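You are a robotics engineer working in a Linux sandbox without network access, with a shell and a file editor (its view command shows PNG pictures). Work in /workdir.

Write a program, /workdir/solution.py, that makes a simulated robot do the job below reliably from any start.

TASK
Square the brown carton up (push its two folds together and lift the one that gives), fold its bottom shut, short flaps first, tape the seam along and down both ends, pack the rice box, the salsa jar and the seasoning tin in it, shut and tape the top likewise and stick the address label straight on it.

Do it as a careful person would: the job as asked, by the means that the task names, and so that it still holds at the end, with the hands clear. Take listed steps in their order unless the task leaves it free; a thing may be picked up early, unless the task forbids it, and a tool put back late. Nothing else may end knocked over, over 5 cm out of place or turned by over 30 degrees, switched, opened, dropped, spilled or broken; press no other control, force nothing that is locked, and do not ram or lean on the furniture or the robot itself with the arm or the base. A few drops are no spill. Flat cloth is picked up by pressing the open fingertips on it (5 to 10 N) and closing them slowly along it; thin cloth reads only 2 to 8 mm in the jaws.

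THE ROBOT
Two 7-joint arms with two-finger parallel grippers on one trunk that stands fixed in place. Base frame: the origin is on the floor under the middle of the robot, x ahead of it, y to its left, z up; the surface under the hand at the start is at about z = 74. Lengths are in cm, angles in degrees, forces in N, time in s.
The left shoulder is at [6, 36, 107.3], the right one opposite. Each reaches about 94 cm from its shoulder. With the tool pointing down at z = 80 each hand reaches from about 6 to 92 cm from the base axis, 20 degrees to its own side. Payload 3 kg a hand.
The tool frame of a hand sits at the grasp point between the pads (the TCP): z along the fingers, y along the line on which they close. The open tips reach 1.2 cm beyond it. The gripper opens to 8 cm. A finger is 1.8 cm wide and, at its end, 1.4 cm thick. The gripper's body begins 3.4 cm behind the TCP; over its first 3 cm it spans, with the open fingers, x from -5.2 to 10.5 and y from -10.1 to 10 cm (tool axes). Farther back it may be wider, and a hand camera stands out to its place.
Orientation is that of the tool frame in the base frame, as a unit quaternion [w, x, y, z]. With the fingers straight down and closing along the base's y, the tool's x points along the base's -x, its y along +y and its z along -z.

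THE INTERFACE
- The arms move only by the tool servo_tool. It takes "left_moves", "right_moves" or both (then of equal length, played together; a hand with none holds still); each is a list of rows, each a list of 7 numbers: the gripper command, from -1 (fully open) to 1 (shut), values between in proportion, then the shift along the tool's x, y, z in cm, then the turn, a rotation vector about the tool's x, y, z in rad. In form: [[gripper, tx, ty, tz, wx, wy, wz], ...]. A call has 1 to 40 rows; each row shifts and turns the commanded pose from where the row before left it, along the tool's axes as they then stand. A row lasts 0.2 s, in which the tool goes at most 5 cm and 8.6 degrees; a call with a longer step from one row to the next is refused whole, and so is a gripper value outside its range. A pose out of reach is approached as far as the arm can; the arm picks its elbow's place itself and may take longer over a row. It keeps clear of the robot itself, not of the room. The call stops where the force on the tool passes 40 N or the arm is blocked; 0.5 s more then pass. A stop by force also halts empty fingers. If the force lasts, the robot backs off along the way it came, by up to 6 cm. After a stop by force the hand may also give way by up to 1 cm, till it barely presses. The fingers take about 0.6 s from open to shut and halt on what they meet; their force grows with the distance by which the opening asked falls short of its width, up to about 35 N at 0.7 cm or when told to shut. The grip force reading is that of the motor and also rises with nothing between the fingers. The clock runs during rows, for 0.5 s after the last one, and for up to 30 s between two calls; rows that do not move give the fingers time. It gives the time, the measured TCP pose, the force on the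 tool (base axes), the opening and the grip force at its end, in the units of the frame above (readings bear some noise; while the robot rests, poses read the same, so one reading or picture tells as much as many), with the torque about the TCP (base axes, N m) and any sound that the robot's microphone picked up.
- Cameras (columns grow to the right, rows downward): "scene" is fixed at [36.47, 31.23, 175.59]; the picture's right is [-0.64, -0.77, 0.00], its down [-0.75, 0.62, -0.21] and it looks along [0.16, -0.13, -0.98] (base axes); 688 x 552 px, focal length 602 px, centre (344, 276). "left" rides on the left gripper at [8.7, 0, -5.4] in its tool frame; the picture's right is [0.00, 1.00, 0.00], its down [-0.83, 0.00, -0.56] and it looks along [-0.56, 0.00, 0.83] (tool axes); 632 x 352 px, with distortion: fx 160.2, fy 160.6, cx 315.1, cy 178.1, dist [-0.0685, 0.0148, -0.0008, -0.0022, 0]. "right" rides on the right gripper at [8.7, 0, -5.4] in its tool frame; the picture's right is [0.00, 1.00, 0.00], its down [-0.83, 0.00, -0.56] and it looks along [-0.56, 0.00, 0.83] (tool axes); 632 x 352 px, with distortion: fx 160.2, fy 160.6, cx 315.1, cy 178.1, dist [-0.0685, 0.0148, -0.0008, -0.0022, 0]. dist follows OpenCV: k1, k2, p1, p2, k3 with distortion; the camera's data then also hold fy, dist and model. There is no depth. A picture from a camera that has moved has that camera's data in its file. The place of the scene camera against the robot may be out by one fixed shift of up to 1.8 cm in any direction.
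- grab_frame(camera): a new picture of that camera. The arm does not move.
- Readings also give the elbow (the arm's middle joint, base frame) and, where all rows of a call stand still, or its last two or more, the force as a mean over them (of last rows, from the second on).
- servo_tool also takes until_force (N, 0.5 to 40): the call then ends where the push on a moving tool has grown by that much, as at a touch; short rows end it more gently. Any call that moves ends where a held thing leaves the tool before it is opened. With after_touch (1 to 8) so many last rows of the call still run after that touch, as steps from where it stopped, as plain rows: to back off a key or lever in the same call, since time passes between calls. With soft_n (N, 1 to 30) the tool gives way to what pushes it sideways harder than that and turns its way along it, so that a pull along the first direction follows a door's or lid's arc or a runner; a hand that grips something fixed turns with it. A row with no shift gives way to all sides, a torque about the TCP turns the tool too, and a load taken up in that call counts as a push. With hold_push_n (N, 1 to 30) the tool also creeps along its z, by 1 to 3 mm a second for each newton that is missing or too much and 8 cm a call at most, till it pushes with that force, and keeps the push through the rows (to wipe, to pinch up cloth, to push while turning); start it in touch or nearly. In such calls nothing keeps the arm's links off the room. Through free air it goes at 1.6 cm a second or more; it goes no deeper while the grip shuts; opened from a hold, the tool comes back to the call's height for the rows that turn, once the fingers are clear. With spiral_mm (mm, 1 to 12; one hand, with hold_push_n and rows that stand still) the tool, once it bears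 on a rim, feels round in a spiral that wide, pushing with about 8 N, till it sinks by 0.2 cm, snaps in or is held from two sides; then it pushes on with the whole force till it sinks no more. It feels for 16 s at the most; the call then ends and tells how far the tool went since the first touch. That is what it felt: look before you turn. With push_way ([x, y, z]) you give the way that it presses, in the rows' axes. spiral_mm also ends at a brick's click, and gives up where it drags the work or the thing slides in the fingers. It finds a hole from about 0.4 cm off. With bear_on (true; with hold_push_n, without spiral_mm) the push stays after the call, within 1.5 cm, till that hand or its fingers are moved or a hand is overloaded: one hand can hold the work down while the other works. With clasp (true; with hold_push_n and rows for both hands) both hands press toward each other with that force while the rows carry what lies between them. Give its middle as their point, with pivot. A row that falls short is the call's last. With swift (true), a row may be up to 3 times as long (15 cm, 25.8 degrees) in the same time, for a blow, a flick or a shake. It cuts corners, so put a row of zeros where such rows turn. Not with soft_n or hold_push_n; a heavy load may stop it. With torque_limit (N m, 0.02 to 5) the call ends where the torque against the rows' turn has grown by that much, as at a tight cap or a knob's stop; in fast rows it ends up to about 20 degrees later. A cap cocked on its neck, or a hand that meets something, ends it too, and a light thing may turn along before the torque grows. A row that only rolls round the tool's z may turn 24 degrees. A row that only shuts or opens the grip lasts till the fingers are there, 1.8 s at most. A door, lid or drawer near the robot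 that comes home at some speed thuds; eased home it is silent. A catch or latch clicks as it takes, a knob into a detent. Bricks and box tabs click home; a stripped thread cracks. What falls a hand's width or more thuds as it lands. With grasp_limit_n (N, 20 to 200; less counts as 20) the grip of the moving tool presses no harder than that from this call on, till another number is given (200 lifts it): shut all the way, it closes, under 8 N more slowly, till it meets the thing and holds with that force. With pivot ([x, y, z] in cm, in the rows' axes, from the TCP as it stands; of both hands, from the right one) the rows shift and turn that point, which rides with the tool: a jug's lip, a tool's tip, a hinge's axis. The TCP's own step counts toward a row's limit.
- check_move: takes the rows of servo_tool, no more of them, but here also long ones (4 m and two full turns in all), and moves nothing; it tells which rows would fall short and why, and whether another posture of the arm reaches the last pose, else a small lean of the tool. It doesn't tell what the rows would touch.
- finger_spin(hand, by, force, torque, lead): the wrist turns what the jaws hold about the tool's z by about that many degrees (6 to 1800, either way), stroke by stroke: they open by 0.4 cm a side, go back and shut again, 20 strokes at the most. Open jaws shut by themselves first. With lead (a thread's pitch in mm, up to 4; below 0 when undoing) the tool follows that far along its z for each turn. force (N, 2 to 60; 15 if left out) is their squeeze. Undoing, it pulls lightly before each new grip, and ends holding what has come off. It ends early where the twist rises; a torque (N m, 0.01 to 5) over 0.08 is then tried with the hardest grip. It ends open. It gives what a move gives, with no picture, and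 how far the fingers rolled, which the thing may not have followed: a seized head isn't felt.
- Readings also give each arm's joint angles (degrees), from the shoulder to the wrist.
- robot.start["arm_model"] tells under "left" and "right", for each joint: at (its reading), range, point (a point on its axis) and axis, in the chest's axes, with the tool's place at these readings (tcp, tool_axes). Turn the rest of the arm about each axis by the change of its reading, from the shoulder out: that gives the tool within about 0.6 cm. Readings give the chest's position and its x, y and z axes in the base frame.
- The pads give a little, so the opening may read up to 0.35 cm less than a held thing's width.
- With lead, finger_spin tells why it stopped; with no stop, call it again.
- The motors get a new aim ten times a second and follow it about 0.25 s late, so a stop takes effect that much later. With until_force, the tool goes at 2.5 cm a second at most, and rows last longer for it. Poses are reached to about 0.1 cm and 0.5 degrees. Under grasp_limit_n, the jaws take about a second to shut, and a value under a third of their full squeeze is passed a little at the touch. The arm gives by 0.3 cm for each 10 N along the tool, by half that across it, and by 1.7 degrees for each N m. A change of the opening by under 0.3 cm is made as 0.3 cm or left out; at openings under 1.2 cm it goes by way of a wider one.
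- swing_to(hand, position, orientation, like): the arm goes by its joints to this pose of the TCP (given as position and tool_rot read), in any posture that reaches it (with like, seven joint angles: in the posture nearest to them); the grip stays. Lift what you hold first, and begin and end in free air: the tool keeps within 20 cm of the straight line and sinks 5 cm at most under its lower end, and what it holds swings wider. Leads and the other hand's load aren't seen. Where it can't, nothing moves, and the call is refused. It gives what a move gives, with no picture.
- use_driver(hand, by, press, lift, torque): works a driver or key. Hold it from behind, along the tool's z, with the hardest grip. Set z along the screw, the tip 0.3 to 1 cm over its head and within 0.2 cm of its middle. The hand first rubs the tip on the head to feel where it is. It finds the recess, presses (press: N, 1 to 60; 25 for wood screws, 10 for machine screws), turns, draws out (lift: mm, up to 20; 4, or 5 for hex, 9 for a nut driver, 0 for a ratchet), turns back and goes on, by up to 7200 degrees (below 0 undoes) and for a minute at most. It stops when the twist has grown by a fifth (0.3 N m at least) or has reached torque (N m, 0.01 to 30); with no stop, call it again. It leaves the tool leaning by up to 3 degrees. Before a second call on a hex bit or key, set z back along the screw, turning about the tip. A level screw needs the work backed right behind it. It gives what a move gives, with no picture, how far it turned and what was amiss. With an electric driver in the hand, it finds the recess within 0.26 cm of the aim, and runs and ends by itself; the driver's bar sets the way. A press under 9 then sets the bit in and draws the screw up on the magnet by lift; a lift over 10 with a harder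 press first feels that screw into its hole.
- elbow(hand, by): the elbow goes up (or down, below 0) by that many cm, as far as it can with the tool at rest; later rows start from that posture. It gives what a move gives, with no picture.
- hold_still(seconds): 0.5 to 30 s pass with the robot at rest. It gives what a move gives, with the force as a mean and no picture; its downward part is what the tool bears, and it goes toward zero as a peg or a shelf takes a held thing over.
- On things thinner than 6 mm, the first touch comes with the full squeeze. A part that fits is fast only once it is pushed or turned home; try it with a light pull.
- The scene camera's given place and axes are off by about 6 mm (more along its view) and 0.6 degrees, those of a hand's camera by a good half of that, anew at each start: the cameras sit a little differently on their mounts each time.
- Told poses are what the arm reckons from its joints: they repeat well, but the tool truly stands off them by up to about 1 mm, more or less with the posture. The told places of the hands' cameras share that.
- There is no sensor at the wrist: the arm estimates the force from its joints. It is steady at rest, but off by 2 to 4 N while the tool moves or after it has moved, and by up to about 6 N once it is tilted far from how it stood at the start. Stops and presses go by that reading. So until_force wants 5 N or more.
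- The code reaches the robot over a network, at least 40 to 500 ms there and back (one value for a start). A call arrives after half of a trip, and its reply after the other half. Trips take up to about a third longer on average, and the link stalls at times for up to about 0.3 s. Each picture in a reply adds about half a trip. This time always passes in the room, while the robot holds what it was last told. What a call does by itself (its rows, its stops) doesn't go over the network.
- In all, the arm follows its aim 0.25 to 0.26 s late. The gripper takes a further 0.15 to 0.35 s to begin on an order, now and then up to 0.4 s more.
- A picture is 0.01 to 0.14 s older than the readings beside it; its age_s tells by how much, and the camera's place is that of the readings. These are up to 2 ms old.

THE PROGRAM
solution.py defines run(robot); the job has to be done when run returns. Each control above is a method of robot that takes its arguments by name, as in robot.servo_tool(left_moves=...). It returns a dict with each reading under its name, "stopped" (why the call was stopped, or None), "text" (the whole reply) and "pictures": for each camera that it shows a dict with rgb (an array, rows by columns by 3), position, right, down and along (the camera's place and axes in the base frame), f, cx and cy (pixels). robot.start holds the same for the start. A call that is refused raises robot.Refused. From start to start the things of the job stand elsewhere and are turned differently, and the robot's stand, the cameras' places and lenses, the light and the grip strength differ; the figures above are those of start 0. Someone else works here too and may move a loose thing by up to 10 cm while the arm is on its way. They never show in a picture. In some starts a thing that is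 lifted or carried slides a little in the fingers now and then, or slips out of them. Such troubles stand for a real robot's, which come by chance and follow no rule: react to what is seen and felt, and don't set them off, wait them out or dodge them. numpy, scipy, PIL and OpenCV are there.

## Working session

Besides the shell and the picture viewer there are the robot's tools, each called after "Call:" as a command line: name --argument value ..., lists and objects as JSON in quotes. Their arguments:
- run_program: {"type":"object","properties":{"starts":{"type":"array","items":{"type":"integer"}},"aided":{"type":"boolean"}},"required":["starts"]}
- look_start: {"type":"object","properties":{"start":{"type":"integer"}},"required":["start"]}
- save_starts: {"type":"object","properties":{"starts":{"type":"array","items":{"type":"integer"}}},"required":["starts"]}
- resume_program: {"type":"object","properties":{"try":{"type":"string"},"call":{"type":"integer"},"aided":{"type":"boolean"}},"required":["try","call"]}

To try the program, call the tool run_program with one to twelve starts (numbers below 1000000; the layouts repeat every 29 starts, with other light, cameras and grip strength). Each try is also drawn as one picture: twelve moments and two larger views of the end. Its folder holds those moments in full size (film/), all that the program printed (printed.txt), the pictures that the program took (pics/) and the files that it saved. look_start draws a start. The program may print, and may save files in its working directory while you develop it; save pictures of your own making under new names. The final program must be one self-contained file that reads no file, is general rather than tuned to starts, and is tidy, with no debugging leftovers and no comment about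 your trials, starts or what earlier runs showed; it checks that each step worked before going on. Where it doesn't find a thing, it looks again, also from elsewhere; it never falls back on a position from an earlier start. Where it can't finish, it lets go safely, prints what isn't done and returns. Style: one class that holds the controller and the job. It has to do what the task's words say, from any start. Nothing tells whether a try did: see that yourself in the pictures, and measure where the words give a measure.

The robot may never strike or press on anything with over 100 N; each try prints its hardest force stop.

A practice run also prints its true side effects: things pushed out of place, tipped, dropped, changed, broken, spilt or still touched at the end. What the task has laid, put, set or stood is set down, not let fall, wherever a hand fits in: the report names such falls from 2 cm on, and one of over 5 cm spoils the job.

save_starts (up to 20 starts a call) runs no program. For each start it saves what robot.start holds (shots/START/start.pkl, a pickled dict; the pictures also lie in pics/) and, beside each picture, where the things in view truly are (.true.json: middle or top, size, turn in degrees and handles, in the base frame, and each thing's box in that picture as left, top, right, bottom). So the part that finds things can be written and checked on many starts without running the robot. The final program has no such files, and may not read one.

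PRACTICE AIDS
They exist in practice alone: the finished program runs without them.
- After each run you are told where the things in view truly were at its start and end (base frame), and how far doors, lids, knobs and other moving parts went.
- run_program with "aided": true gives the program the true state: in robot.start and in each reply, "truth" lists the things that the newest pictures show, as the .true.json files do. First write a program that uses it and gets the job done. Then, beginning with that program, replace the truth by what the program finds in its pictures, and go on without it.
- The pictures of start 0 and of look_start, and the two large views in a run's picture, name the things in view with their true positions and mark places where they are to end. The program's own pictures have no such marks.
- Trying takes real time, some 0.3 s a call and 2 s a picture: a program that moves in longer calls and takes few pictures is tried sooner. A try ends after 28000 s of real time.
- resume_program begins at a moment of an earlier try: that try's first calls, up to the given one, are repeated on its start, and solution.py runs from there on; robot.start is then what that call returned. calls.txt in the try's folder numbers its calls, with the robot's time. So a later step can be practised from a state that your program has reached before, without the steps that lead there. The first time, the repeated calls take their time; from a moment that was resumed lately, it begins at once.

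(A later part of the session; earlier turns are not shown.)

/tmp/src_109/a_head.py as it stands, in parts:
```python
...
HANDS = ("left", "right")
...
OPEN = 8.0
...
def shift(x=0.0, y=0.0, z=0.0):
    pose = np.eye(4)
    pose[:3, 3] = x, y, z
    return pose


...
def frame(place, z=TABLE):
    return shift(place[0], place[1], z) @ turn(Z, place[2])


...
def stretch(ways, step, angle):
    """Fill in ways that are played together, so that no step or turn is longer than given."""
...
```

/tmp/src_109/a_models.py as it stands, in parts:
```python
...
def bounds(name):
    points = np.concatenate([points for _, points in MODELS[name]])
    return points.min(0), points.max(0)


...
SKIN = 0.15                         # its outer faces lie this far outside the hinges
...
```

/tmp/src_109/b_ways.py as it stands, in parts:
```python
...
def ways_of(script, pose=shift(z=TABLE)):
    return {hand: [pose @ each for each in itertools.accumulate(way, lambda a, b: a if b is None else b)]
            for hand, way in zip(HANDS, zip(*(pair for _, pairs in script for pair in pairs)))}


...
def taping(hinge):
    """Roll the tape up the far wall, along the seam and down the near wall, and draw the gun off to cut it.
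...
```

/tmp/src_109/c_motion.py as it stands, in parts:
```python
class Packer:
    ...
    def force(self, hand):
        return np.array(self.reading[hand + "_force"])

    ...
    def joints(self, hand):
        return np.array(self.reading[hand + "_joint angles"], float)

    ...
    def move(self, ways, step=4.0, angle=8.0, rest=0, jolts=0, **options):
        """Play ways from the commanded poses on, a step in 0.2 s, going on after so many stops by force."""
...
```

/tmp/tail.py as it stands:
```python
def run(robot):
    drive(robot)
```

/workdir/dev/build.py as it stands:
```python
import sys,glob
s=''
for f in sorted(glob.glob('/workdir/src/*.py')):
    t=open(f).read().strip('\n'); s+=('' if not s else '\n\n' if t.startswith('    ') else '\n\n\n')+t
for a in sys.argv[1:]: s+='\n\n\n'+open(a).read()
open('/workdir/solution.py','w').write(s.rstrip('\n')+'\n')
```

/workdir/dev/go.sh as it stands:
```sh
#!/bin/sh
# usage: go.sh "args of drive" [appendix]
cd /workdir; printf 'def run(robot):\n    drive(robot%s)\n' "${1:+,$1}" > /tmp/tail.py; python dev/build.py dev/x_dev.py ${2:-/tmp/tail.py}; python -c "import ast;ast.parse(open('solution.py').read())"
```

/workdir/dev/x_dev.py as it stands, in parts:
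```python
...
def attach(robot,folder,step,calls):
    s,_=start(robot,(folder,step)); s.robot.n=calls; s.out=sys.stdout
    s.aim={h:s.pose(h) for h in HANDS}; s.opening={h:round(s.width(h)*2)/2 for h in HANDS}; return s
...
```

```bash
cd /workdir && sed -n 78,92p runs/112_start3002/log.txt | cut -c1-200; echo; sed -n 128,142p runs/112_start3002/log.txt | cut -c1-200; echo ======; sed -n 32,42p runs/112_start3060/log.txt | cut -c1-200; echo; sed -n 92,135p runs/112_start3060/log.txt | cut -c1-200; grep -n "    def move" -A48 src/c_motion.py
```

```text
[157 t364]   see tube [ 60.4 -23.9  12. ] 0.76 moved [0.4 0.1 0. ] 
[157 t364]   merits tube=0.76 tall=0.66
[157 t364] STEP 3 fold its bottom
[159 t373]      swing right [-56.  63.  99. 100. -64.  75. -66.] off 2.0
[162 t379]      mv l [ 42.8 -28.5 100.3] F[1.  0.6 2. ] w8.0 r [ 77.8 -19.4 101.6] F[ 0.4 -1.4  0.4] w7.98
[163 t382]      mv l [ 48.2 -27.4  93.6] F[3.7 2.4 6.1] w8.0 r [ 73.1 -20.4  93.3] F[-5.1 -0.6  8.4] w8.0
[164 t385]      mv l [ 47.1 -27.6  89.9] F[3.9 1.1 4. ] w8.0 r [ 74.2 -20.2  89.8] F[-4.3 -1.1  2.5] w8.0
[165 t388]      mv l [ 44.2 -28.2 103.2] F[0.1 0.3 1.2] w8.0 r [ 76.5 -19.7 104.2] F[-0.1 -1.  -0.8] w7.98
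[166 t391]      mv l [ 58.4 -13.2  97.8] F[-1.4 -1.4  0.6] w8.0 r [ 62.7 -34.7  97.5] F[ 0.3 -0.6  0.3] w7.98
[167 t394]    >> stopped in row 12 (right hand): the force on the tool passed its limit at 44 N (the readings are from after th
[168 t400]      mv l [ 59.5 -19.4  93.8] F[-1.9  9.4 15.3] w8.0 r [ 61.4 -28.4  93.8] F[ 1.2 -9.3 17.4] w7.98
[169 t403]      mv l [ 56.7  -6.9 104.8] F[ 0.2 -0.5  0.9] w8.0 r [ 63.9 -40.8 104.7] F[0.6 0.4 0.7] w7.98
[171 t406]      swing left [-11.  -8.  43. 107.   9.  88.  19.] off 1.0
[175 t410]   see bottom folded [ 60.1 -23.8  12. ] 0.83 moved [-0.3  0.2  0. ] 
[175 t410]   merits bottom folded=0.83 tube=0.52

[222 t519]      mv r [ 30.6 -29.4  99.6] F[-1.5 -1.3 -3.2] w2.19
[227 t526]    >> heard: rip 
[230 t529]    >> heard: rip 
[230 t529]      felt 1.6 [-0.1, 0.1, 2.0, 4.0, 4.7, 5.5] 6.4 w 2.23
[231 t532]    >> heard: rip 
[231 t532]      mv r [ 32.3 -29.   96.4] F[-5.2 -1.5 -1.9] w2.29
[232 t536]    >> heard: snap 
[232 t536]      mv r [ 34.4 -28.5 104.6] F[ 0.6 -1.1 -5. ] w2.25
[233 t538]    >> stopped in row 7 (right hand): the force on the tool passed its limit at 40 N (the readings are from after the
[234 t543]      mv l [ 64.4 -10.1 110. ] F[ 0.2 -0.3 -0.8] w8.0 r [ 52.8 -32.8 122.7] F[-0.9 -0.9 -3.8] w2.23
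[235 t547]      swing right [  64.   61. -129.  142.   57.   84.  -78.] off 0.0
[238 t550]      holding gun True 2.21 grip 24.4
[239 t552]      mv r [ 35.  -64.5  79.1] F[ 0.2 -1.  -2.9] w2.21
[240 t556]      mv r [ 35.  -64.5  76.5] F[ 0.2 -1.3 -2. ] w2.21
[242 t559]      mv r [ 35.  -64.5  76.6] F[ 0.1 -1.1  1. ] w4.6
======
[62 t143]      mv l [ 45.  -18.9  87.3] F[-0.8  1.1  0. ] w7.99 r [ 75.  -19.   87.3] F[-0.4 -0.8 -1.9] w7.97
[67 t149]   see flat [ 60.1 -26.    0. ] 0.84 moved [ 0.1 -0.   0. ] 
[71 t161]      swing right [-34.  -2.  25. 115. -12.  66. -94.] off 6.0
[74 t168]      mv l [60.  -4.7 77.4] F[ 0.1 -0.7  0.3] w4.0 r [ 60.1 -47.3  77.5] F[-1.5  0.  -0.9] w3.98
[76 t168]   see flat [ 60.2 -25.5   1.7] 0.24 moved [0.1 0.5 1.7] 
[77 t171]      mv l [60.  -4.6 75.3] F[-2.1  1.7 -0.2] w4.0 r [ 60.1 -47.3  75.5] F[-0.8  0.7 -0.4] w3.98
[78 t173]    >> stopped in row 6 (left hand): the force on the tool passed its limit at 44 N (the readings are from after the 
[79 t176]      mv l [60.3 -5.8 75.5] F[ 1.  21.2  4.7] w3.98 r [ 60.  -46.3  75.6] F[ -1.6 -19.2   0.6] w3.98
[80 t181]      mv l [60.  -6.5 82.5] F[-0.2  2.9 -0.6] w4.01 r [ 60.1 -44.8  82.7] F[ 0.4 -2.2  1.4] w3.98
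[81 t188]      mv l [60.  -3.9 93.2] F[-1.   0.8  0.6] w4.0 r [ 60.2 -23.1  89.8] F[-0.3  1.3  0.1] w3.98
[82 t197]      mv

[156 t370]    >> heard: rip 
[156 t370]      mv r [ 72.6 -20.6 110.2] F[ 5.9  5.4 -6.1] w2.21
[157 t373]      mv r [ 71.1 -20.9 112.8] F[ 1.2  5.5 -5.2] w2.2
[158 t375]      mv r [ 71.1 -20.9 112.6] F[-0.2  3.8 -6. ] w2.2
[162 t380]    >> heard: rip 
[162 t380]      felt 0.8 [2.1, 1.2, 2.6] 7.3 w 2.2
[163 t383]    >> heard: rip, rip 
[163 t383]      mv r [ 61.6 -22.9 111.7] F[0.3 6.1 4.2] w2.2
[164 t387]      mv l [ 56.1  -7.9 103.9] F[-0.6  0.7  0.4] w7.99
[165 t393]    >> heard: rip, rip, rip 
[165 t393]      mv r [ 40.9 -27.1 106.5] F[1.8 4.4 3.9] w2.2
[166 t396]      mv l [ 67.1 -22.   97.4] F[0.7 0.1 1.5] w7.99
[167 t399]      mv l [ 67.1 -22.   96. ] F[-0.9 -0.5 11.9] w7.92
[168 t401]    >> heard: rip 
[168 t401]      mv r [ 36.7 -28.  106.5] F[1.3 2.5 0.1] w2.2
[169 t408]      mv r [ 30.6 -29.2  99.6] F[ 0.7  4.1 -5.4] w2.2
[170 t409]      mv r [ 30.7 -29.2  99.6] F[ 2.2  5.6 -3.5] w2.2
[174 t414]    >> heard: rip 
[175 t416]      felt 1.0 [3.0, 3.7, 3.4, 5.0] 6.6 w 2.2
[176 t419]    >> heard: rip 
[176 t419]      mv r [ 31.9 -29.   96.3] F[-5.2  3.7 -4.4] w2.2
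[177 t422]    >> heard: snap 
[177 t422]      mv r [ 34.  -28.6 104.5] F[-0.5  3.9 -7. ] w2.2
[178 t425]    >> stopped in row 7 (right hand): the force on the tool passed its limit at 44 N (the readings are from after the
[179 t426]    >> stopped in row 3 (right hand): the force on the tool passed its limit at 56 N (the readings are from after the
[179 t426]      mv l [ 65.7 -14.3 109.1] F[1.  0.8 1.9] w7.99 r [ 35.3 -29.1 113.4] F[-2.8  1.8 -6.6] w2.2
[179 t426] TROUBLE RuntimeError('stopped in row 3 (right hand): the force on the tool passed its limit at 56 N (the readings are from after the stop); the commanded pose ['tape', 'play', 'move', 'move
 l [ 65.7 -14.3 109.1] F[1 0.8 1.9] q[-110 -40 132 77 58 61 22.] | r [ 35.3 -29.1 113.4] F[-2.8 1.8 -6.6] q[ 76 66 -122 148 71 161 -5.] gap 9.8 6 5
[182 t430]      holding gun True 2.2 grip 34.4
[185 t436]      holding gun True 2.2 grip 35.1
[186 t438]      mv r [ 34.6 -64.6  79.4] F[-1.7 -0.5 -6. ] w2.2
[187 t442]      mv r [ 34.5 -64.6  76.7] F[-0.2  0.2 -2.5] w2.2
[189 t445]      mv r [ 34.5 -64.7  76.8] F[-1.  -0.2  2.3] w4.59
[196 t453]   see bottom taped [ 60.4 -23.6  13.1] 0.83 moved [0.1 0.3 1.7] 
[196 t453]   merits bottom taped=0.83 bottom folded=0.79
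[196 t453]   tape? [-10.5  18.3] True
[201 t464]      mv r [ 47.2 -29.7 101.2] F[-1.2  1.2  1.1] w7.99
[202 t464]   tape? [-11.8  16.3] True
[208 t474]      mv r [ 75.5 -23.1 100.8] F[-2.1  1.5 -2.1] w7.99
[209 t474]   tape? [11.8 16.3] True
[209 t474] STEP 5 put the tape gun back
[209 t474] STEP 6 turn it on its side
[209 t474]   chose [np.float64(4.438937868503332), array([ 62., -22.,   6.]), (2,)] 4s
[212 t488]      swing left [-39.  41.  88. 121. 121.  25.  -8.] off 2.0
251:    def move(self, ways, step=4.0, angle=8.0, rest=0, jolts=0, **options):
252-        """Play ways from the commanded poses on, a step in 0.2 s, going on after so many stops by force."""
253-        ways = stretch({hand: [self.aim[hand], *way] for hand, way in ways.items()}, step, angle)
254-        rows = self.rows(ways, rest)
255-        for first in range(0, len(next(iter(rows.values()))), 40):
256-            part = {name: moves[first:first + 40] for name, moves in rows.items()}
257-            stopped = self.note(self.robot.servo_tool(**part, **options))["stopped"]
258-            if stopped:
259-                break
260-        for hand, way in ways.items():
261-            off, give = np.linalg.inv(way[-1]) @ self.pose(hand), 1 + np.linalg.norm(self.force(hand)) / 12
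262-            if not stopped and (np.linalg.norm(off[:3, 3]) > give or np.trace(off[:3, :3]) < 1 + 2 * cos(6)):
263-                stopped = f"the {hand} hand fell short"
264-        for hand, way in ways.items():
265-            self.aim[hand] = self.pose(hand) if stopped else way[-1]
266-        row = re.search(r"row (\d+).*force", stopped or "")
267-        if row and jolts:
268-            left = {hand: way[min(first + int(row[1]), len(way) - 1):] for hand, way in ways.items()}
269-            return self.move(left, step / 2, angle, rest, jolts - 1)
270-        if stopped and "until_force" not in options:
271-            raise RuntimeError(stopped)
272-        return stopped
273-
274-    def go(self, hand, *way, **options):
275-        return self.move({hand: way}, **options)
276-
277-    def play(self, script, pose=shift(z=TABLE), offset=(0, 0, 0)):
278-        """Play a script in the frame of a pose, with the right hand's way shifted by an offset."""
279-        poses = {"left": pose, "right": shift(*offset) @ pose}
280-        for step, pairs in script:
281-            here = [np.linalg.inv(poses[hand]) @ self.aim[hand] for hand in HANDS]
282-            ways = ways_of([(step, [here, *pairs])], np.eye(4))
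283-            self.move({hand: poses[hand] @ way[1:] for hand, way in ways.items()}, step, 7, rest=2, jolts=1)
284-
285-    def feel(self, hand, direction, force, enough=bool):
286-        """Go on in small steps until the hand pushes with a force, or something yields just short of it."""
287-        free, pushes = self.force(hand), []
288-        for _ in range(22):
289-            self.go(hand, shift(*0.2 * direction) @ self.aim[hand], rest=1)
290-            pushes.append((free - self.force(hand)) @ direction / force)
291-            if pushes[-1] > 1 or sum(push > 0.7 for push in pushes) > 2 or enough():
292-                return
293-        raise RuntimeError(f"the {hand} hand feels nothing")
294-
295-    def grip(self, opening, *hands):
296-        self.opening.update({hand: min(opening, OPEN) for hand in hands})
297-        self.move({hand: [self.aim[hand]] for hand in hands}, rest=4, jolts=1)
298-
299-    def rise(self, *hands):
```

```bash
cd /workdir && sed -n 174,184p runs/112_start3060/calls.txt; grep -n "def start" -A16 dev/x_dev.py; grep -h "stopped in row.*force" -B1 runs/1[01]*/log.txt runs/09[67]*/log.txt | grep -v "^--" | cut -c1-130 | head -50; grep -n "def track_of\|def postures\|def effort\|def strain\|def plans" src/*.py
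```

```text
174 414.4 s servo_tool
175 415.7 s servo_tool
176 418.6 s servo_tool
177 422.2 s servo_tool
178 424.8 s servo_tool
179 426.2 s servo_tool
180 427.4 s servo_tool
181 428.9 s servo_tool
182 430.2 s servo_tool
183 433.9 s servo_tool
184 434.3 s check_move
83:def start(robot,resume=None):
84-    robot=Count(robot); first=0
85-    s=Dev(robot) if not resume else Dev.__new__(Dev)
86-    if resume:
87-        folder,first=resume; folder=glob.glob(f'/workdir/runs/{folder}*')[0]
88-        d=pickle.load(open(f'{folder}/state{first}.pkl','rb')); s.__dict__.update(dict(rooted=set(),tints={h:np.ones(3,np.float32) for h in HANDS},peeler=None,label=None,held=None,fallen={},home=None,filled=0,shunned={h:[] for h in HANDS}),**d); s.robot=robot; robot.n=d['calls']; s.troubles=RuntimeError,robot.Refused
89-    s.out=open('log.txt','w'); s.note(robot.start); Dev.me=s
90-    return s,first
91-def save(s,i):
92-    d={k:v for k,v in s.__dict__.items() if k not in('robot','out','troubles')}; d['calls']=s.robot.n; d['held']=None; pickle.dump(d,open(f'state{i}.pkl','wb'))
93-def drive(robot,resume=None,last=99,hook=None):
94-    s,first=start(robot,resume); t0=time.time(); hook and hook(s)
95-    for i,(name,step,worked) in enumerate(s.steps()):
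96-        if i<first: continue
97-        save(s,i); s.step=i
98-        if i>last: break
99-        s.log('STEP',i,name)
[51 t120]      mv l [52.9 35.3 75.4] F[-0.7  1.4 -0.3] w8.0 r [47.6  5.6 75.3] F[-1.9  0.   2.3] w8.0
[52 t122]    >> stopped in row 5 (right hand): the force on the tool passed its limit at 40 N (the readings are from after the
[51 t123]      mv l [52.9 35.2 75.4] F[ 0.2 -0.4 -0.4] w8.0 r [47.6  5.6 75.3] F[-1.3 -0.1  1.6] w8.0
[52 t124]    >> stopped in row 3 (right hand): the force on the tool passed its limit at 40 N (the readings are from after the
[166 t391]      mv l [ 58.4 -13.2  97.8] F[-1.4 -1.4  0.6] w8.0 r [ 62.7 -34.7  97.5] F[ 0.3 -0.6  0.3] w7.98
[167 t394]    >> stopped in row 12 (right hand): the force on the tool passed its limit at 44 N (the readings are from after th
[232 t536]      mv r [ 34.4 -28.5 104.6] F[ 0.6 -1.1 -5. ] w2.25
[233 t538]    >> stopped in row 7 (right hand): the force on the tool passed its limit at 40 N (the readings are from after the
[77 t171]      mv l [60.  -4.6 75.3] F[-2.1  1.7 -0.2] w4.0 r [ 60.1 -47.3  75.5] F[-0.8  0.7 -0.4] w3.98
[78 t173]    >> stopped in row 6 (left hand): the force on the tool passed its limit at 44 N (the readings are from after the 
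[177 t422]      mv r [ 34.  -28.6 104.5] F[-0.5  3.9 -7. ] w2.2
[178 t425]    >> stopped in row 7 (right hand): the force on the tool passed its limit at 44 N (the readings are from after the
[179 t426]    >> stopped in row 3 (right hand): the force on the tool passed its limit at 56 N (the readings are from after the
[179 t426]      mv l [ 65.7 -14.3 109.1] F[1.  0.8 1.9] w7.99 r [ 35.3 -29.1 113.4] F[-2.8  1.8 -6.6] w2.2
[179 t426] TROUBLE RuntimeError('stopped in row 3 (right hand): the force on the tool passed its limit at 56 N (the readings are f
[44 t81]      mv l [56.  36.7 75.4] F[-0.1  8.3 -1.8] w8.0 r [59.   8.8 75.4] F[-0.2 -7.4  2.9] w7.81
[45 t84]    >> stopped in row 13 (right hand): the force on the tool passed its limit at 40 N (the readings are from after th
[60 t109]      mv l [53.6 37.7 75.5] F[-0.2 24.3  1.8] w4.0 r [58.5 -2.4 75.4] F[  2.2 -21.7   2.9] w4.02
[61 t111]    >> stopped in row 6 (right hand): the force on the tool passed its limit at 40 N (the readings are from after the
[23 t45]      mv l [63.7 17.2 75.4] F[7.3 4.1 0.7] w7.99 r [37.3  8.  75.4] F[-5.1 -3.6  1.6] w7.99
[24 t47]    >> stopped in row 11 (right hand): the force on the tool passed its limit at 40 N (the readings are from after th
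[43 t82]      mv l [67.3 31.5 75.4] F[3.3 6.1 1.3] w8.0 r [61.   4.2 75.3] F[-4.3 -9.1  5.2] w7.81
[44 t86]    >> stopped in row 14 (right hand): the force on the tool passed its limit at 40 N (the readings are from after th
src/c_motion.py:186:    def postures(self, hand, way, blocks, transit):
src/c_motion.py:210:    def plans(self, ways, blocks, transit=True):
src/c_motion.py:228:    def effort(self, ways, blocks, transit=False):
```

```bash
cd /workdir && cat > /tmp/tail2.py <<'E'
def run(robot):
    s=attach(robot,'112_start3060',4,177); s.QUIET=True
    s.opening['right']=0; s.opening['left']=OPEN
    pose=frame(s.places['carton']); hinge=bounds('bottom taped')[1][2]-SKIN
    parts=taping(hinge); step,pairs=parts[-1][-1]
    want=(pose@parts[-1][-2][1][-1][1])
    off=s.aim['right'][:3,3]-want[:3,3]; print('offset',off.round(1))
    poses={'left':pose,'right':shift(*off)@pose}
    here=[np.linalg.inv(poses[h])@s.aim[h] for h in HANDS]
    ways=ways_of([(step,[here,*pairs])],np.eye(4))
    W=stretch({h:poses[h]@w for h,w in ways.items()},1.5,4)
    print(len(W['right']))
    for i in range(1,min(len(W['right']),17)):
        try: s.move({h:[W[h][i]] for h in HANDS},rest=2)
        except RuntimeError as e: print(str(e)[:90])
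        print(i,s.pose('right')[:3,3].round(1),s.force('right').round(1),s.joints('right').round(0))
        if i in(6,8,10): s.robot.grab_frame(camera='scene'); s.robot.grab_frame(camera='left')
E
grep -n "self.tape\b\|partial(self.tape" src/d_job.py; grep -n "^def stretch" -A14 src/*.py; grep -n "def grip\|self.opening" src/c_motion.py | head; sed -n 120,250p src/c_motion.py; dev/go.sh "" /tmp/tail2.py
```

```text
582:                ("tape its bottom", partial(self.tape, UPTURNED), partial(self.taped, "bottom folded", "bottom taped")),
589:                ("tape its top", partial(self.tape, UPRIGHT), partial(self.taped, "top folded", "top taped")),
src/a_head.py:74:def stretch(ways, step, angle):
src/a_head.py-75-    """Fill in ways that are played together, so that no step or turn is longer than given."""
src/a_head.py-76-    filled = {hand: [way[0]] for hand, way in ways.items()}
src/a_head.py-77-    for ends in zip(*(zip(way, way[1:]) for way in ways.values())):
src/a_head.py-78-        moves = [(b[:3, 3] - a[:3, 3], Rotation.from_matrix(a[:3, :3].T @ b[:3, :3]).as_rotvec())
src/a_head.py-79-                 for a, b in ends]
src/a_head.py-80-        count = int(np.ceil(max(max(np.linalg.norm(move) / step, np.degrees(np.linalg.norm(spin)) / angle)
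src/a_head.py-81-                                for move, spin in moves) - 1e-6)) or 1
src/a_head.py-82-        shares = np.arange(1, count + 1)[:, None] / count
src/a_head.py-83-        for way, (a, _), (move, spin) in zip(filled.values(), ends, moves):
src/a_head.py-84-            poses = np.tile(a, (count, 1, 1))
src/a_head.py-85-            poses[:, :3, 3] += shares * move
src/a_head.py-86-            poses[:, :3, :3] = a[:3, :3] @ Rotation.from_rotvec(shares * spin).as_matrix()
src/a_head.py-87-            way.extend(poses)
src/a_head.py-88-    return {hand: np.array(way) for hand, way in filled.items()}
11:        self.opening = {hand: OPEN for hand in HANDS}
240:            rows[hand + "_moves"] = np.c_[np.full(len(steps), 1 - 2 * self.opening[hand] / OPEN), steps].tolist()
295:    def grip(self, opening, *hands):
296:        self.opening.update({hand: min(opening, OPEN) for hand in hands})
332:        self.opening[hand] = min(opening, OPEN)
        balls += [(elbow + axes[:, 3] * out, 6.3) for out in (-5, 5)]
        balls += [(wrist - fore * back + bulge * out, radius) for back, out, radius in (
            (27, 0, 6.2), (19, 3, 5.8), (13, 8, 3.8), (7, 9, 3.8), (0, 7, 5.2), (0, 0, 5.2))]
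        balls += [(tool[:, :3, 3] - tool[:, :3, 2] * back, 4.7) for back in (17, 24)]
        balls = np.stack([np.c_[centre, np.full(len(centre), radius)] for centre, radius in balls], 1)
        return balls.reshape(postures.shape[:-1] + balls.shape[1:])

    def robot_balls(self, hand):
        return np.r_[self.arm_balls(hand, self.joints(hand)),
                     hand_balls(self.pose(hand), self.width(hand), self.load[hand])]

    # Planning

    def model(self, name):
        return self.state if name == "carton" else self.fallen.get(name, name)

    def others(self, *names):
        """The models and places of all things but the named ones."""
        return {self.model(name): place for name, place in self.places.items() if name not in names}

    def obstacles(self, *names):
        return blocks_of(self.others(*names))

    def seeds(self, hand, pose):
        """A spread of postures that reach a pose."""
        postures = np.random.default_rng(0).uniform((-100, -60, -100, 40, -130, -20, -170),
                                                    (100, 70, 100, 160, 130, 160, 100), (90, 7))
        postures, miss = self.inverse(hand, postures, pose, 25)
        postures = postures[miss < 3e-3]
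        return postures[np.unique(np.round(postures / 20), axis=0, return_index=True)[1]]

    def rate(self, hand, postures, way, blocks):
        """Follow a filled way from each posture; give the costs and the joints along it."""
        track, worst = [], np.zeros(len(postures))
        for pose in way:
            postures, miss = self.inverse(hand, postures, pose)
            track.append(postures)
            worst = np.maximum(worst, miss)
        track = np.stack(track, 1)
        low, high = self.arms[hand]["range"]
        margin = np.minimum(track - low, high - track)
        margin[..., 3] = np.minimum(track[..., 3] - 26, 180 - track[..., 3])
        arm = self.arm_balls(hand, track)
        balls = arm[:, :, 4:]
        gap = np.minimum(clearance(balls, blocks), balls[..., 2] - balls[..., 3] - TABLE)
        cost = sum(3 * (np.clip(1 - margin / wanted, 0, None) ** 2).sum(-1) for wanted in (22, 10))
        cost += crowding(gap.min(-1), 3)
        cost += crowding(np.linalg.norm((arm[:, :, 2] - arm[:, :, 8])[..., :3], axis=-1) - 18.3, 4)     # folded up
        ease = np.linalg.svd(jacobian(*self.forward(hand, track.reshape(-1, 7))), compute_uv=False)[:, -1]
        cost += crowding(ease.reshape(cost.shape) - 0.04, 0.06)     # near a singularity the force reading is wrong
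        cost += 0.5 * (np.clip(36 - SIDE[hand] * balls[:, :, :2, 1].mean(-1), 0, None) / 30) ** 2
        cost += 0.5 * (np.clip(130 - balls[:, :, :2, 2].mean(-1), 0, None) / 25) ** 2
        cost += (np.clip(15 - track[..., 5], 0, None) / 12) ** 2        # a straight wrist spins round
        twist = np.abs(track[:, [0, -1], 4])
        cost[:, [0, -1]] += (np.clip(twist - 115, 0, None) / 8) ** 2        # a twisted one cannot swing
        for posture in self.shunned[hand]:
            cost += 3 * np.exp(-(np.abs(track - posture).max(-1) / 20) ** 2)
        return cost.max(1) + np.where(worst > 5e-3, UNFIT + 100 * worst, 0), track

    def gate(self, hand, pose):
        """The pose above all things from which a hand comes to a pose, drawn in if that is too far out."""
        pose = at_height(pose, max(HIGH, pose[2, 3]))
        out = pose[:3, 3] - 27 * pose[:3, 2] - self.arms[hand]["points"][1]
        spare = np.sqrt(max(66 ** 2 - out[2] ** 2, 0)) / np.hypot(*out[:2])
        return shift(*out[:2] * min(spare - 1, 0)) @ pose

    def postures(self, hand, way, blocks, transit):
        """The postures in which to begin a way: (cost, joints along the way, straight there)."""
        seeds = self.seeds(hand, way[0])
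        if not len(seeds):
            return []
        penalty = np.zeros(len(seeds))
        if transit:
            here, others = self.gate(hand, self.aim[hand]), self.obstacles()
            now = self.inverse(hand, self.joints(hand)[None], here, 8)[0]
            routes = self.routes(hand, now + 0 * seeds, seeds)
            sweep, tools = self.sweep(hand, routes[:, :-1], routes[:, 1:])
            balls = np.concatenate([hand_balls(tools, OPEN, self.load[hand]),
                                    self.arm_balls(hand, sweep)[..., 4:, :]], -2)
            gap = np.minimum(clearance(balls, others), balls[..., 2] - balls[..., 3] - TABLE - 8).min((1, 2, 3))
            penalty = 0.5 + np.abs(np.diff(routes, axis=1)).max(2).sum(1) / 300 + crowding(gap, 4) / 2
            penalty += 3 * stray(tools).max(1) ** 4
            lead = stretch({hand: [here, way[0]]}, 5, 12)[hand]
            cost, track = self.rate(hand, now, lead, others)
            cost += crowding(clearance(hand_balls(lead, OPEN, self.load[hand]), others).min(), 1)
            seeds, penalty = np.r_[track[:, -1], seeds], np.r_[np.maximum(cost - 2.5, 0), penalty]
        cost, track = self.rate(hand, seeds, way, blocks)
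        cost += penalty
        return [(cost[i], track[i], transit and i == 0) for i in np.argsort(cost) if cost[i] < UNFIT]

    def plans(self, ways, blocks, transit=True):
        """The arms' postures for ways played together, best first: (cost, {hand: option})."""
        ways = stretch({hand: [self.gate(hand, way[0]), *way] for hand, way in ways.items()}, 6, 14)
        options = [[(*option, self.arm_balls(hand, option[1])[:, 2:])
                    for option in self.postures(hand, way, blocks, transit)] for hand, way in ways.items()]
        resting = [self.robot_balls(hand)[None] for hand in HANDS if transit and hand not in ways]
        gates = [hand_balls(way[:1], OPEN, self.load[hand]) for hand, way in ways.items()]
        near = crowding(apart(*gates) - 1.5, 3) if len(gates) > 1 else 0
        queue = sorted((near + sum(option[0] for option in choice), index, False, choice)
                       for index, choice in enumerate(itertools.product(*options)))
        while queue and queue[0][0] < UNFIT:
            cost, index, whole, choice = heapq.heappop(queue)
            bodies = [option[3] for option in choice] + resting
            if whole or len(bodies) == 1:
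                yield cost, {hand: option[1:3] for hand, option in zip(ways, choice)}
            else:
                heapq.heappush(queue, (cost + crowding(apart(*bodies) - 2.5, 5), index, True, choice))

    def effort(self, ways, blocks, transit=False):
        return next(self.plans(ways, blocks, transit), [UNFIT])[0]

    # Motion

    def rows(self, ways, rest=0):
        """The robot's rows for filled ways, and so many more in which the hands stand still."""
        rows = {}
        for hand, way in ways.items():
            steps = np.linalg.inv(way[:-1]) @ way[1:]
            steps = np.c_[steps[:, :3, 3], Rotation.from_matrix(steps[:, :3, :3]).as_rotvec()]
            steps = np.r_[steps, np.zeros((rest, 6))]
            rows[hand + "_moves"] = np.c_[np.full(len(steps), 1 - 2 * self.opening[hand] / OPEN), steps].tolist()
        return rows

    def in_reach(self, ways):
        """Ask the robot whether it can follow the ways from its present postures."""
        count = len(next(iter(ways.values())))
        kept = np.unique(np.linspace(0, count - 1, 40).round().astype(int))
        rows = self.rows({hand: np.array([self.aim[hand], *np.array(way)[kept]]) for hand, way in ways.items()})
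        misses = re.findall(r"short by ([\d.]+) cm and ([\d.]+) deg", self.robot.check_move(**rows)["text"])
        return all(float(length) < 0.5 and float(angle) < 3 for length, angle in misses)
```

```bash
cd /workdir && sed -i "s/hinge=bounds('bottom taped')\[1\]\[2\]-SKIN/hinge=UPTURNED/; s/print(i,s.pose('right')\[:3,3\].round(1),s.force('right').round(1),s.joints('right').round(0))/q=s.joints('right'); a=s.arm_balls('right',q); print(i,s.pose('right')[:3,3].round(1),s.force('right').round(1),q.round(0),'ease',np.linalg.svd(jacobian(*s.forward('right',q[None])),compute_uv=False)[0,-1].round(3),'fold',np.linalg.norm((a[2]-a[8])[:3]).round(1))/" /tmp/tail2.py; dev/go.sh "" /tmp/tail2.py; tail -5 solution.py
```

```text
    for i in range(1,min(len(W['right']),17)):
        try: s.move({h:[W[h][i]] for h in HANDS},rest=2)
        except RuntimeError as e: print(str(e)[:90])
        q=s.joints('right'); a=s.arm_balls('right',q); print(i,s.pose('right')[:3,3].round(1),s.force('right').round(1),q.round(0),'ease',np.linalg.svd(jacobian(*s.forward('right',q[None])),compute_uv=False)[0,-1].round(3),'fold',np.linalg.norm((a[2]-a[8])[:3]).round(1))
        if i in(6,8,10): s.robot.grab_frame(camera='scene'); s.robot.grab_frame(camera='left')
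```

Call:
resume_program --try "112_start3060" --call 177 --aided false

```text
start 3060: the program ran to its end; ended at 450 s after 22 calls; force stops 3, the hardest at 49 N; side effects: parcel gun is still touched; picture: runs/113_start3060/film.png
truly, at the start (base frame, cm): rice box middle [83.7, 5.6, 77.6], turned -152.0 degrees; brown carton inside top [61.9, -20.1, 82.3], turned -116.0 degrees; salsa jar middle [34.0, -43.3, 77.5], turned -112.0 degrees; seasoning tin middle [84.8, -29.3, 77.7], turned -70.0 degrees; address label middle [89.6, -13.5, 81.5], turned -98.0 degrees; brown carton back bottom flap middle [50.7, -32.4, 75.1], turned to 0.0 degrees (shut 90.0, open 0.0); brown carton back wall middle [58.9, -36.4, 75.1], turned to 178.0 degrees (shut 90.0, open 0.0); brown carton back top flap middle [67.1, -40.5, 75.1], turned to 0.0 degrees (shut 90.0, open 0.0); red tape gun middle [39.0, -63.6, 76.9], turned -12.0 degrees; brown carton front bottom flap middle [57.7, -18.1, 74.2], turned to 0.0 degrees (shut 90.0, open 0.0); brown carton left bottom flap middle [59.6, -15.1, 74.8], turned to 0.0 degrees (shut 90.0, open 0.0); brown carton left wall middle [67.5, -18.9, 74.8], turned to 2.0 degrees (shut 90.0, open 0.0); brown carton front top flap middle [74.1, -26.1, 74.2], turned to 0.0 degrees (shut 90.0, open 0.0); brown carton left top flap middle [75.3, -22.8, 74.8], turned to 0.0 degrees (shut 90.0, open 0.0)
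truly, at the end (base frame, cm): brown carton middle [58.5, -15.4, 87.1], turned -167.0 degrees; rice box middle [83.7, 5.6, 77.6], turned -152.0 degrees; brown carton inside top [60.3, -23.4, 91.6], turned -167.0 degrees; salsa jar middle [34.0, -43.3, 77.5], turned -112.0 degrees; address label middle [89.6, -13.5, 81.5], turned -98.0 degrees; red tape gun middle [44.5, -29.7, 114.7], turned 17.0 degrees; brown carton front bottom flap middle [59.4, -19.4, 92.2], turned to 90.3 degrees (shut 90.0, open 0.0); brown carton left bottom flap middle [67.9, -21.7, 91.8], turned to 90.0 degrees (shut 90.0, open 0.0); brown carton back bottom flap middle [61.5, -27.3, 92.2], turned to 90.1 degrees (shut 90.0, open 0.0); brown carton right bottom flap middle [53.0, -25.0, 91.8], turned to 90.0 degrees (shut 90.0, open 0.0); brown carton left wall middle [71.9, -20.8, 87.1], turned to 90.9 degrees (shut 90.0, open 0.0); brown carton back wall middle [62.4, -31.3, 87.1], turned to 89.1 degrees (shut 90.0, open 0.0); brown carton right wall middle [49.1, -26.0, 87.1], turned to 90.9 degrees (shut 90.0, open 0.0); brown carton front top flap middle [58.6, -15.6, 78.0], turned to 2.1 degrees (shut 90.0, open 0.0); brown carton right top flap middle [49.1, -26.0, 78.4], turned to 0.1 degrees (shut 90.0, open 0.0); label feeder middle [92.2, -13.8, 77.7], turned -98.0 degrees
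truly, parts that move: brown carton back bottom flap turns from 90 (shut) to 0 (open) degrees: 0 at the start, 0 to 90.3 on the way, 90.1 at the end; brown carton back wall turns from 90 (shut) to 0 (open) degrees: 178 at the start, 45.1 to 178 on the way, 89.1 at the end; brown carton back top flap turns from 90 (shut) to 0 (open) degrees: 0 at the start, -0.3 to 1.2 on the way, 0.1 at the end; brown carton front bottom flap turns from 90 (shut) to 0 (open) degrees: 0 at the start, 0 to 90.3 on the way, 90.3 at the end; brown carton left bottom flap turns from 90 (shut) to 0 (open) degrees: 0 at the start, -0.1 to 164.3 on the way, 90 at the end; brown carton left wall turns from 90 (shut) to 0 (open) degrees: 2 at the start, 2 to 134.9 on the way, 90.9 at the end; brown carton front top flap turns from 90 (shut) to 0 (open) degrees: 0 at the start, 0 to 2.1 on the way, 2.1 at the end; brown carton left top flap turns from 90 (shut) to 0 (open) degrees: 0 at the start, 0 to 0 on the way, -0 at the end
offset [-0.2 -0.2  0. ]
26
1 [ 34.  -28.6 105.4] [-1.4  4.4 -5. ] [  74.   76. -111.  153.   72.  162.  -14.] ease 0.11 fold 34.1
2 [ 34.  -28.6 106.3] [ -1.2   2.3 -10.2] [  74.   75. -112.  153.   72.  162.  -13.] ease 0.11 fold 34.2
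3 [ 34.  -28.6 107.2] [ 1.   2.4 -5.2] [  74.   74. -114.  153.   71.  162.  -11.] ease 0.113 fold 34.3
4 [ 34.  -28.6 107.9] [ -0.2   2.  -21.5] [  74.   73. -115.  152.   70.  162.  -11.] ease 0.114 fold 34.4
5 [ 34.  -28.7 108.7] [  0.8  -2.1 -24.2] [  74.   73. -116.  152.   70.  162.  -11.] ease 0.114 fold 34.5
6 [ 33.9 -28.6 109.9] [ -8.   -1.5 -13. ] [  76.   71. -118.  152.   70.  162.  -10.] ease 0.116 fold 34.6
7 [ 34.  -28.6 110.3] [ -1.5  -3.8 -32.3] [  76.   71. -119.  151.   70.  162.   -9.] ease 0.116 fold 34.7
8 [ 33.9 -28.7 111.6] [ -8.1  -4.2 -15.5] [  76.   69. -121.  151.   69.  162.   -7.] ease 0.118 fold 34.8
[190 t438]    >> stopped in row 3 (right hand): the force on the tool passed its limit at 40 N (the readings are from after the
stopped in row 3 (right hand): the force on the tool passed its limit at 40 N (the reading
9 [ 34.  -28.8 111.9] [ -5.6   0.6 -12. ] [  76.   69. -122.  151.   69.  162.   -8.] ease 0.12 fold 34.9
10 [ 34.  -28.6 113.3] [ -7.2  -2.  -24.9] [  78.   68. -124.  150.   70.  162.   -2.] ease 0.12 fold 35.1
[194 t442]    >> stopped in row 2 (right hand): the force on the tool passed its limit at 49 N (the readings are from after the
stopped in row 2 (right hand): the force on the tool passed its limit at 49 N (the reading
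11 [ 34.1 -28.7 113.6] [ -5.7   0.3 -11. ] [  77.   68. -124.  150.   70.  162.   -3.] ease 0.121 fold 35.3
12 [ 35.3 -29.  114.9] [ -8.8  -4.4 -19.7] [  77.   66. -125.  147.   72.  161.    1.] ease 0.123 fold 36.1
13 [ 36.6 -29.3 115.4] [ -7.7  -7.1 -21.6] [  76.   65. -124.  145.   74.  161.    2.] ease 0.123 fold 36.7
14 [ 38.  -29.7 116. ] [-11.1  -7.7 -21.9] [  74.   64. -122.  143.   77.  161.    3.] ease 0.124 fold 37.5
15 [ 39.3 -30.  116.6] [-10.   -9.8 -24.2] [  72.   63. -121.  141.   79.  161.    5.] ease 0.126 fold 38.2
16 [ 40.6 -30.3 117.2] [ -9.8 -10.1 -23.7] [  71.   61. -120.  139.   81.  161.    7.] ease 0.129 fold 38.9
```

```bash
cd /workdir && ls runs/113_start3060/pics | grep png; dev/py - <<'E'
import cv2,glob,numpy as np
fs=sorted(glob.glob('/workdir/runs/113_start3060/pics/*scene.png'))[-1:]+sorted(glob.glob('/workdir/runs/113_start3060/pics/*left.png'))[-1:]
a,b=[cv2.imread(f) for f in fs]
b=np.vstack([b,np.zeros((a.shape[0]-b.shape[0],b.shape[1],3),np.uint8)])
cv2.imwrite('/tmp/m.png',np.hstack([a,b]))
E
sed -n 100,125p src/c_motion.py; grep -n "elbow" runs/113_start3060/*.txt | head -3
```

```text
219_scene.png
220_left.png
223_scene.png
224_left.png
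227_scene.png
228_left.png
        postures = np.linspace(starts, ends, 7, axis=-2)
        return postures, self.forward(hand, postures.reshape(-1, 7))[0].reshape(*postures.shape[:-1], 4, 4)

    def routes(self, hand, starts, ends, halvings=3):
        """The postures to swing through from starts to ends, so that the tool keeps near the straight line."""
        if not halvings:
            return np.stack([starts, ends], 1)
        postures, tools = self.sweep(hand, starts, ends)
        astray = stray(tools) > 0.6
        tools[:, 3, :3, 3] = tools[:, ::6, :3, 3].mean(1)
        middles = np.where(astray[:, None], self.inverse(hand, postures[:, 3], tools[:, 3], 10)[0], postures[:, 3])
        return np.concatenate([self.routes(hand, starts, middles, halvings - 1)[:, :-1],
                               self.routes(hand, middles, ends, halvings - 1)], 1)

    def arm_balls(self, hand, postures):
        """Balls that fill an arm from the shoulder to the wrist; the forearm bulges to one side."""
        tool, points, axes = self.forward(hand, postures.reshape(-1, 7))
        shoulder, elbow, wrist = points[:, 1], points[:, 3], points[:, 4]
        upper, fore, bulge = (-SIDE[hand] * axes[:, i] for i in (2, 4, 5))
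        balls = [(shoulder + upper * length, 7.5) for length in (-10, 0, 12, 24)]
        balls += [(elbow + axes[:, 3] * out, 6.3) for out in (-5, 5)]
        balls += [(wrist - fore * back + bulge * out, radius) for back, out, radius in (
            (27, 0, 6.2), (19, 3, 5.8), (13, 8, 3.8), (7, 9, 3.8), (0, 7, 5.2), (0, 0, 5.2))]
        balls += [(tool[:, :3, 3] - tool[:, :3, 2] * back, 4.7) for back in (17, 24)]
        balls = np.stack([np.c_[centre, np.full(len(centre), radius)] for centre, radius in balls], 1)
        return balls.reshape(postures.shape[:-1] + balls.shape[1:])
```

View /tmp/m.png

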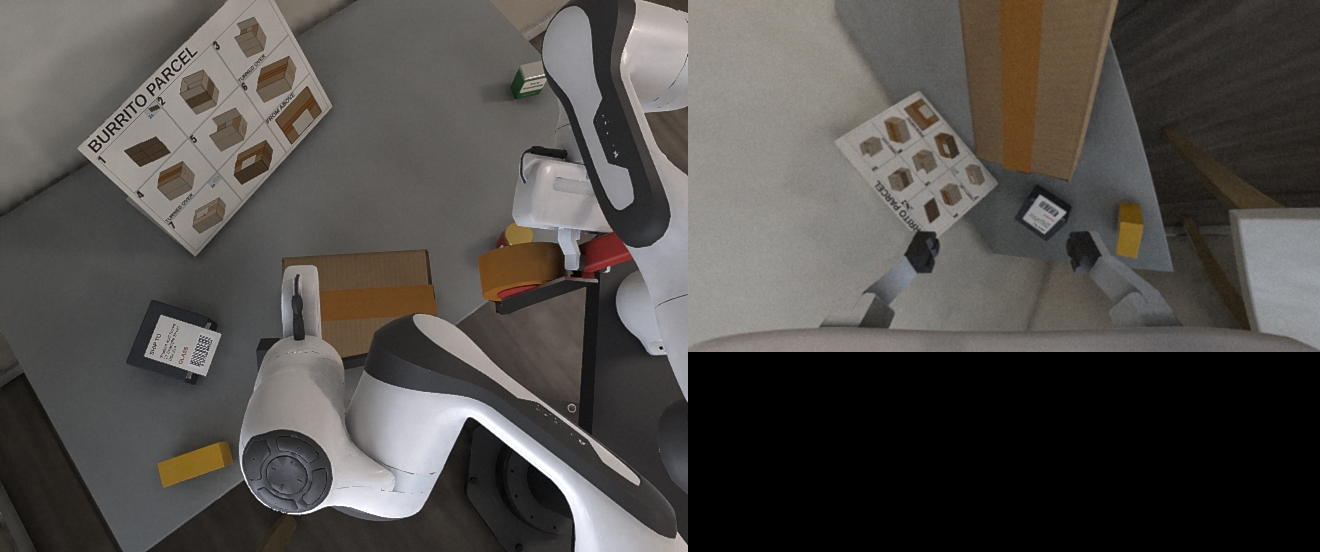

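```bash
cd /workdir && grep -n "GUN_BALLS =" -A3 src/*.py; grep -n "^def hand_balls" -A16 src/*.py; grep -n "^def task_of" -A12 src/*.py; grep -n "^def apart" -A6 src/*.py; grep -n "^def crowding" -A5 src/*.py; sed -n 104,200p src/d_job.py; cat dev/off.py | head -30
```

```text
src/b_ways.py:211:GUN_BALLS = placed(np.linalg.inv(GUN_GRIP), np.array(
src/b_ways.py-212-    [(x, -1.7, 2.9, 1.6) for x in (-14, -11, -8)]
src/b_ways.py-213-    + [(x, y, z, 1.2) for z in (1.2, 4.6) for x, y in (
src/b_ways.py-214-        (14.2, -5.15), (12, -2.5), (10, 0), *((3.6 + 4.1 * cos(a), 0.9 + 4.1 * sin(a)) for a in range(0, 360, 45)))]))
src/a_head.py:151:def hand_balls(poses, opening=OPEN, load=()):
src/a_head.py-152-    """Balls that fill the gripper, its camera, the wrist and a load at each of the poses."""
src/a_head.py-153-    balls = [(0, y, z, radius) for y in np.linspace(-8.1, 8.1, 7) for z, radius in ((-5.5, 2.1), (-9, 2.5))]
src/a_head.py-154-    balls += [(-3.5, 0, -6.5, 1.9), (8.9, 0, -6.8, 2.0), (5, 0, -9, 1.4),
src/a_head.py-155-              (0, 0, -14, 4.6), (0, 0, -19, 4.8), (0, 0, -24, 4.8)]
src/a_head.py-156-    for side in (1, -1):
src/a_head.py-157-        balls += [(0, side * (opening / 2 + out), z, radius)
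src/a_head.py-158-                  for out, z, radius in ((0.6, 0.3, 0.9), (0.8, -1.0, 0.95), (1.5, -2.4, 1.2))]
src/a_head.py-159-    return placed(np.asarray(poses), np.array([*balls, *load]))
src/a_head.py-160-
src/a_head.py-161-
src/a_head.py-162-def placed(poses, balls):
src/a_head.py-163-    centres = apply(poses, balls[:, :3])
src/a_head.py-164-    return np.concatenate([centres, np.broadcast_to(balls[:, 3:], centres.shape[:-1] + (1,))], -1)
src/a_head.py-165-
src/b_ways.py:42:def task_of(script, without=(), load=()):
src/b_ways.py-43-    """A script with its wrists' places, the room that it takes, and the things that are then out of its way."""
src/b_ways.py-44-    ways = stretch(ways_of(script, np.eye(4)), 2, 10)
src/b_ways.py-45-    wrists = {hand: way[:, :3, 3] - 27 * way[:, :3, 2] for hand, way in ways.items()}
src/b_ways.py-46-    balls = np.r_[hand_balls(ways["left"]).reshape(-1, 4), hand_balls(ways["right"], OPEN, load).reshape(-1, 4)]
src/b_ways.py-47-    return Task(script, wrists, balls[np.unique(np.round(balls), axis=0, return_index=True)[1]], without)
src/b_ways.py-48-
src/b_ways.py-49-
src/b_ways.py-50-def carrying_task(kind, state, start, *how):
src/b_ways.py-51-    """The task of carrying the carton by a script of some kind; lying flat, it may nudge things."""
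src/b_ways.py-52-    task = task_of(kind(start, *how))
src/b_ways.py-53-    carried = np.array(ways_of(task.script[2:-2], np.eye(4))["left"])
src/b_ways.py-54-    body = lattice(*bounds(state)) - (0, 0, 0, 1.5 * (state == "flat"))
src/a_head.py:119:def apart(first, second):
src/a_head.py-120-    """The least gap between two sets of balls as they move."""
src/a_head.py-121-    a, b = first[:, :, None], second[:, None]
src/a_head.py-122-    return (np.linalg.norm(a[..., :3] - b[..., :3], axis=-1) - a[..., 3] - b[..., 3]).min()
src/a_head.py-123-
src/a_head.py-124-
src/a_head.py-125-def crowding(gap, wanted):
src/a_head.py:125:def crowding(gap, wanted):
src/a_head.py-126-    """A cost that rises as a gap falls below the wanted one, and rules out an overlap."""
src/a_head.py-127-    return 4 * np.clip(1 - gap / wanted, 0, None) ** 2 + UNFIT * (gap < 0)
src/a_head.py-128-
src/a_head.py-129-
src/a_head.py-130-def cheapest(options):
    def spots(self):
        """Places for the carton on the table, each with a first cost."""
        start, corners = self.places["carton"], box(both_ways(LONG), both_ways(WIDE), (0,))
        for place in box(range(40, 73, 2), range(-40, 31, 2), range(-48, 37, 6)):
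            support = self.support(apply(frame(place), corners))
            if support > -3:
                yield place, (np.linalg.norm((place - start)[:2]) / 25 + abs(place[2] - start[2]) / 100
                              + (max(2 - support, 0) / 3) ** 2 + ((place[2] - 0.4 * (place[1] - 10)) / 14) ** 2)

    def too_near(self, place):
        """The goods that a hand could not pick up beside the carton at a place."""
        room = [block(frame(place), (-25, -20, -1), (25, 20, 1))]
        return {name for name in GOODS if name in self.places
                and clearance(np.array([*self.places[name][:2], TABLE, 0]), room) < 0}

    def in_the_way(self, pose, task):
        return {name for name in GOODS if name in self.places and name not in (*task.without, *self.rooted)
                and clearance(placed(pose, task.balls), blocks_of({self.model(name): self.places[name]})).min() < 0.6}

    def costs(self, penalty, place, tasks, carrying):
        """Rate a place step by step, for tasks in the carton's frame and for carrying it there."""
        shoulders = np.array([self.arms[hand]["points"][1] for hand in HANDS])
        reach = np.concatenate([np.linalg.norm(apply(frame(place), task.wrists[hand]) - shoulder, axis=1)
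                                for task in tasks for hand, shoulder in zip(HANDS, shoulders)])
        if any("gun" in task.without for task in tasks):        # the arm tapes well only along a seam that points left
            penalty += (max(10 - place[2], 0) / 8) ** 2 + UNFIT * (place[2] < -4)
        yield penalty + (max(reach.max() - 70, 0) / 3) ** 2 + (max(27 - reach.min(), 0) / 2) ** 2
        near = self.too_near(place)
        aside = near - self.rooted
        cost = 6 * len(near) - 3 * len(aside)
        for index, (pose, task) in enumerate(stages(place, tasks, carrying), 1):
            blocking = self.in_the_way(pose, task) - aside
            aside |= blocking
            balls, blocks = placed(pose, task.balls), self.obstacles("carton", *task.without, *aside)
            cost += 3 * len(blocking) + crowding(clearance(balls, blocks).min(), 1.5)
            from_shoulders = np.linalg.norm(balls[:, :2] - shoulders[:, None, :2], axis=-1) - balls[:, 3]
            cost += crowding(from_shoulders.min() - 11, 4)
            if index >= len(tasks) or cost >= UNFIT:
                yield cost
                cost = 0
        for pose, task in reversed(list(stages(place, tasks, carrying))):
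            cost = self.effort(ways_of(task.script, pose), self.obstacles("carton", *task.without, *aside))
            yield cost / 2 + (cost / 3) ** 2

    def settle(self, *groups):
        """Choose among options (penalty, place, tasks, carrying), clear the place, and carry the carton there."""
        rated = (((option, self.costs(*option)) for option in group) for group in groups)
        _, place, tasks, carrying = self.choose(*rated)
        chosen = list(stages(place, tasks, carrying))
        for name in sorted(self.too_near(place).union(*(self.in_the_way(*stage) for stage in chosen)) - self.rooted):
            self.set_aside(name, place, np.concatenate([placed(pose, task.balls) for pose, task in chosen]))
        if carrying:
            self.carry(carrying().script, place)
        return tasks

    def choose(self, *groups):
        """The best option of the first group that has one."""
        for options in groups:
            choice = cheapest(options)
            if choice is not None:
                return choice
        raise RuntimeError("there is no room for it within reach")

    # The carton

    def approach(self, script, pose=shift(z=TABLE)):
        """Play the first move of a script, which brings the hands near the carton."""
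        self.enter(ways_of(script, pose), self.obstacles("carton"))
        self.play(script[:1], pose)
        place = self.places["carton"]
        if self.state == "flat" and not self.still_there(HANDS, "carton"):
            raise RuntimeError("the carton has been moved")
        self.places["carton"] = place       # it was measured better from above

    def perform(self, scripts, opening=OPEN):
        """Play that one of some scripts which suits the carton's place best."""
        pose, blocks = frame(self.places["carton"]), self.obstacles("carton")
        script = min(scripts, key=lambda each: self.effort(ways_of(each, pose), blocks, True))
        self.opening = {hand: opening for hand in HANDS}
        self.approach(script, pose)
        self.play(script[1:], pose)

    def carry(self, script, end):
        """Play a script that clasps the carton, if both hands then feel it between them."""
        self.opening = {hand: OPEN for hand in HANDS}
        self.approach(script)
        self.play(script[1:2])
        free = self.force("left") - self.force("right")
        self.play(script[2:3])
        across = (self.aim["left"] - self.aim["right"])[:3, 3]
        if (self.force("left") - self.force("right") - free) @ across < 4 * np.linalg.norm(across):
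            self.play(script[1::-1])
            raise RuntimeError("the hands do not feel the carton")
        try:
            self.play(script[3:-2])
        except RuntimeError:
            ways = ways_of(script[:-2])
import sys,glob,time; sys.path.insert(0,'/workdir/dev')
from data import *
exec(''.join(open(f).read() for f in sorted(glob.glob('/workdir/src/*.py'))))
from lay import things
class R: 
    class Refused(Exception): pass
    def __init__(s,i): s.start=pickle.load(open(f'/workdir/shots/{i}/start.pkl','rb'))
def layouts():
    D=logs(); out={}
    REL={'back wall':(0,-8),'back bottom flap':(-9.1,-8),'left bottom flap':(-8.8,11.5),'left wall':(0,11.5),'front bottom flap':(-9.1,8),'back top flap':(9.1,-8)}
    for i in range(29):
        T=things(i); P=truth([dict(truth=list(T.values()))]+D.get(i,[]))
        if 'flat' not in P:
            yaw=T['brown carton inside']['yaw']+90
            n=[n for n in REL if 'brown carton '+n in T][0]
            P['flat']=np.array([*(np.array(T['brown carton '+n]['centre'][:2])-apply(turn(Z,yaw),[(*REL[n],0)])[0,:2]),yaw])
        f=P['flat']; a=f[2] if abs(f[2])<45 else 0
        P.setdefault('leaflet',np.array([f[0]+(41.4 if f[2]==0 else 34)*cos(a),f[1]+34*sin(a),a]) if i!=15 else np.array([83,-56,-38.]))
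        P.setdefault('gun',np.array([P['jar'][0]+17,P['jar'][1]-12,5.]))
        P.pop('feeder',None)
        out[i]=P
    return out
```

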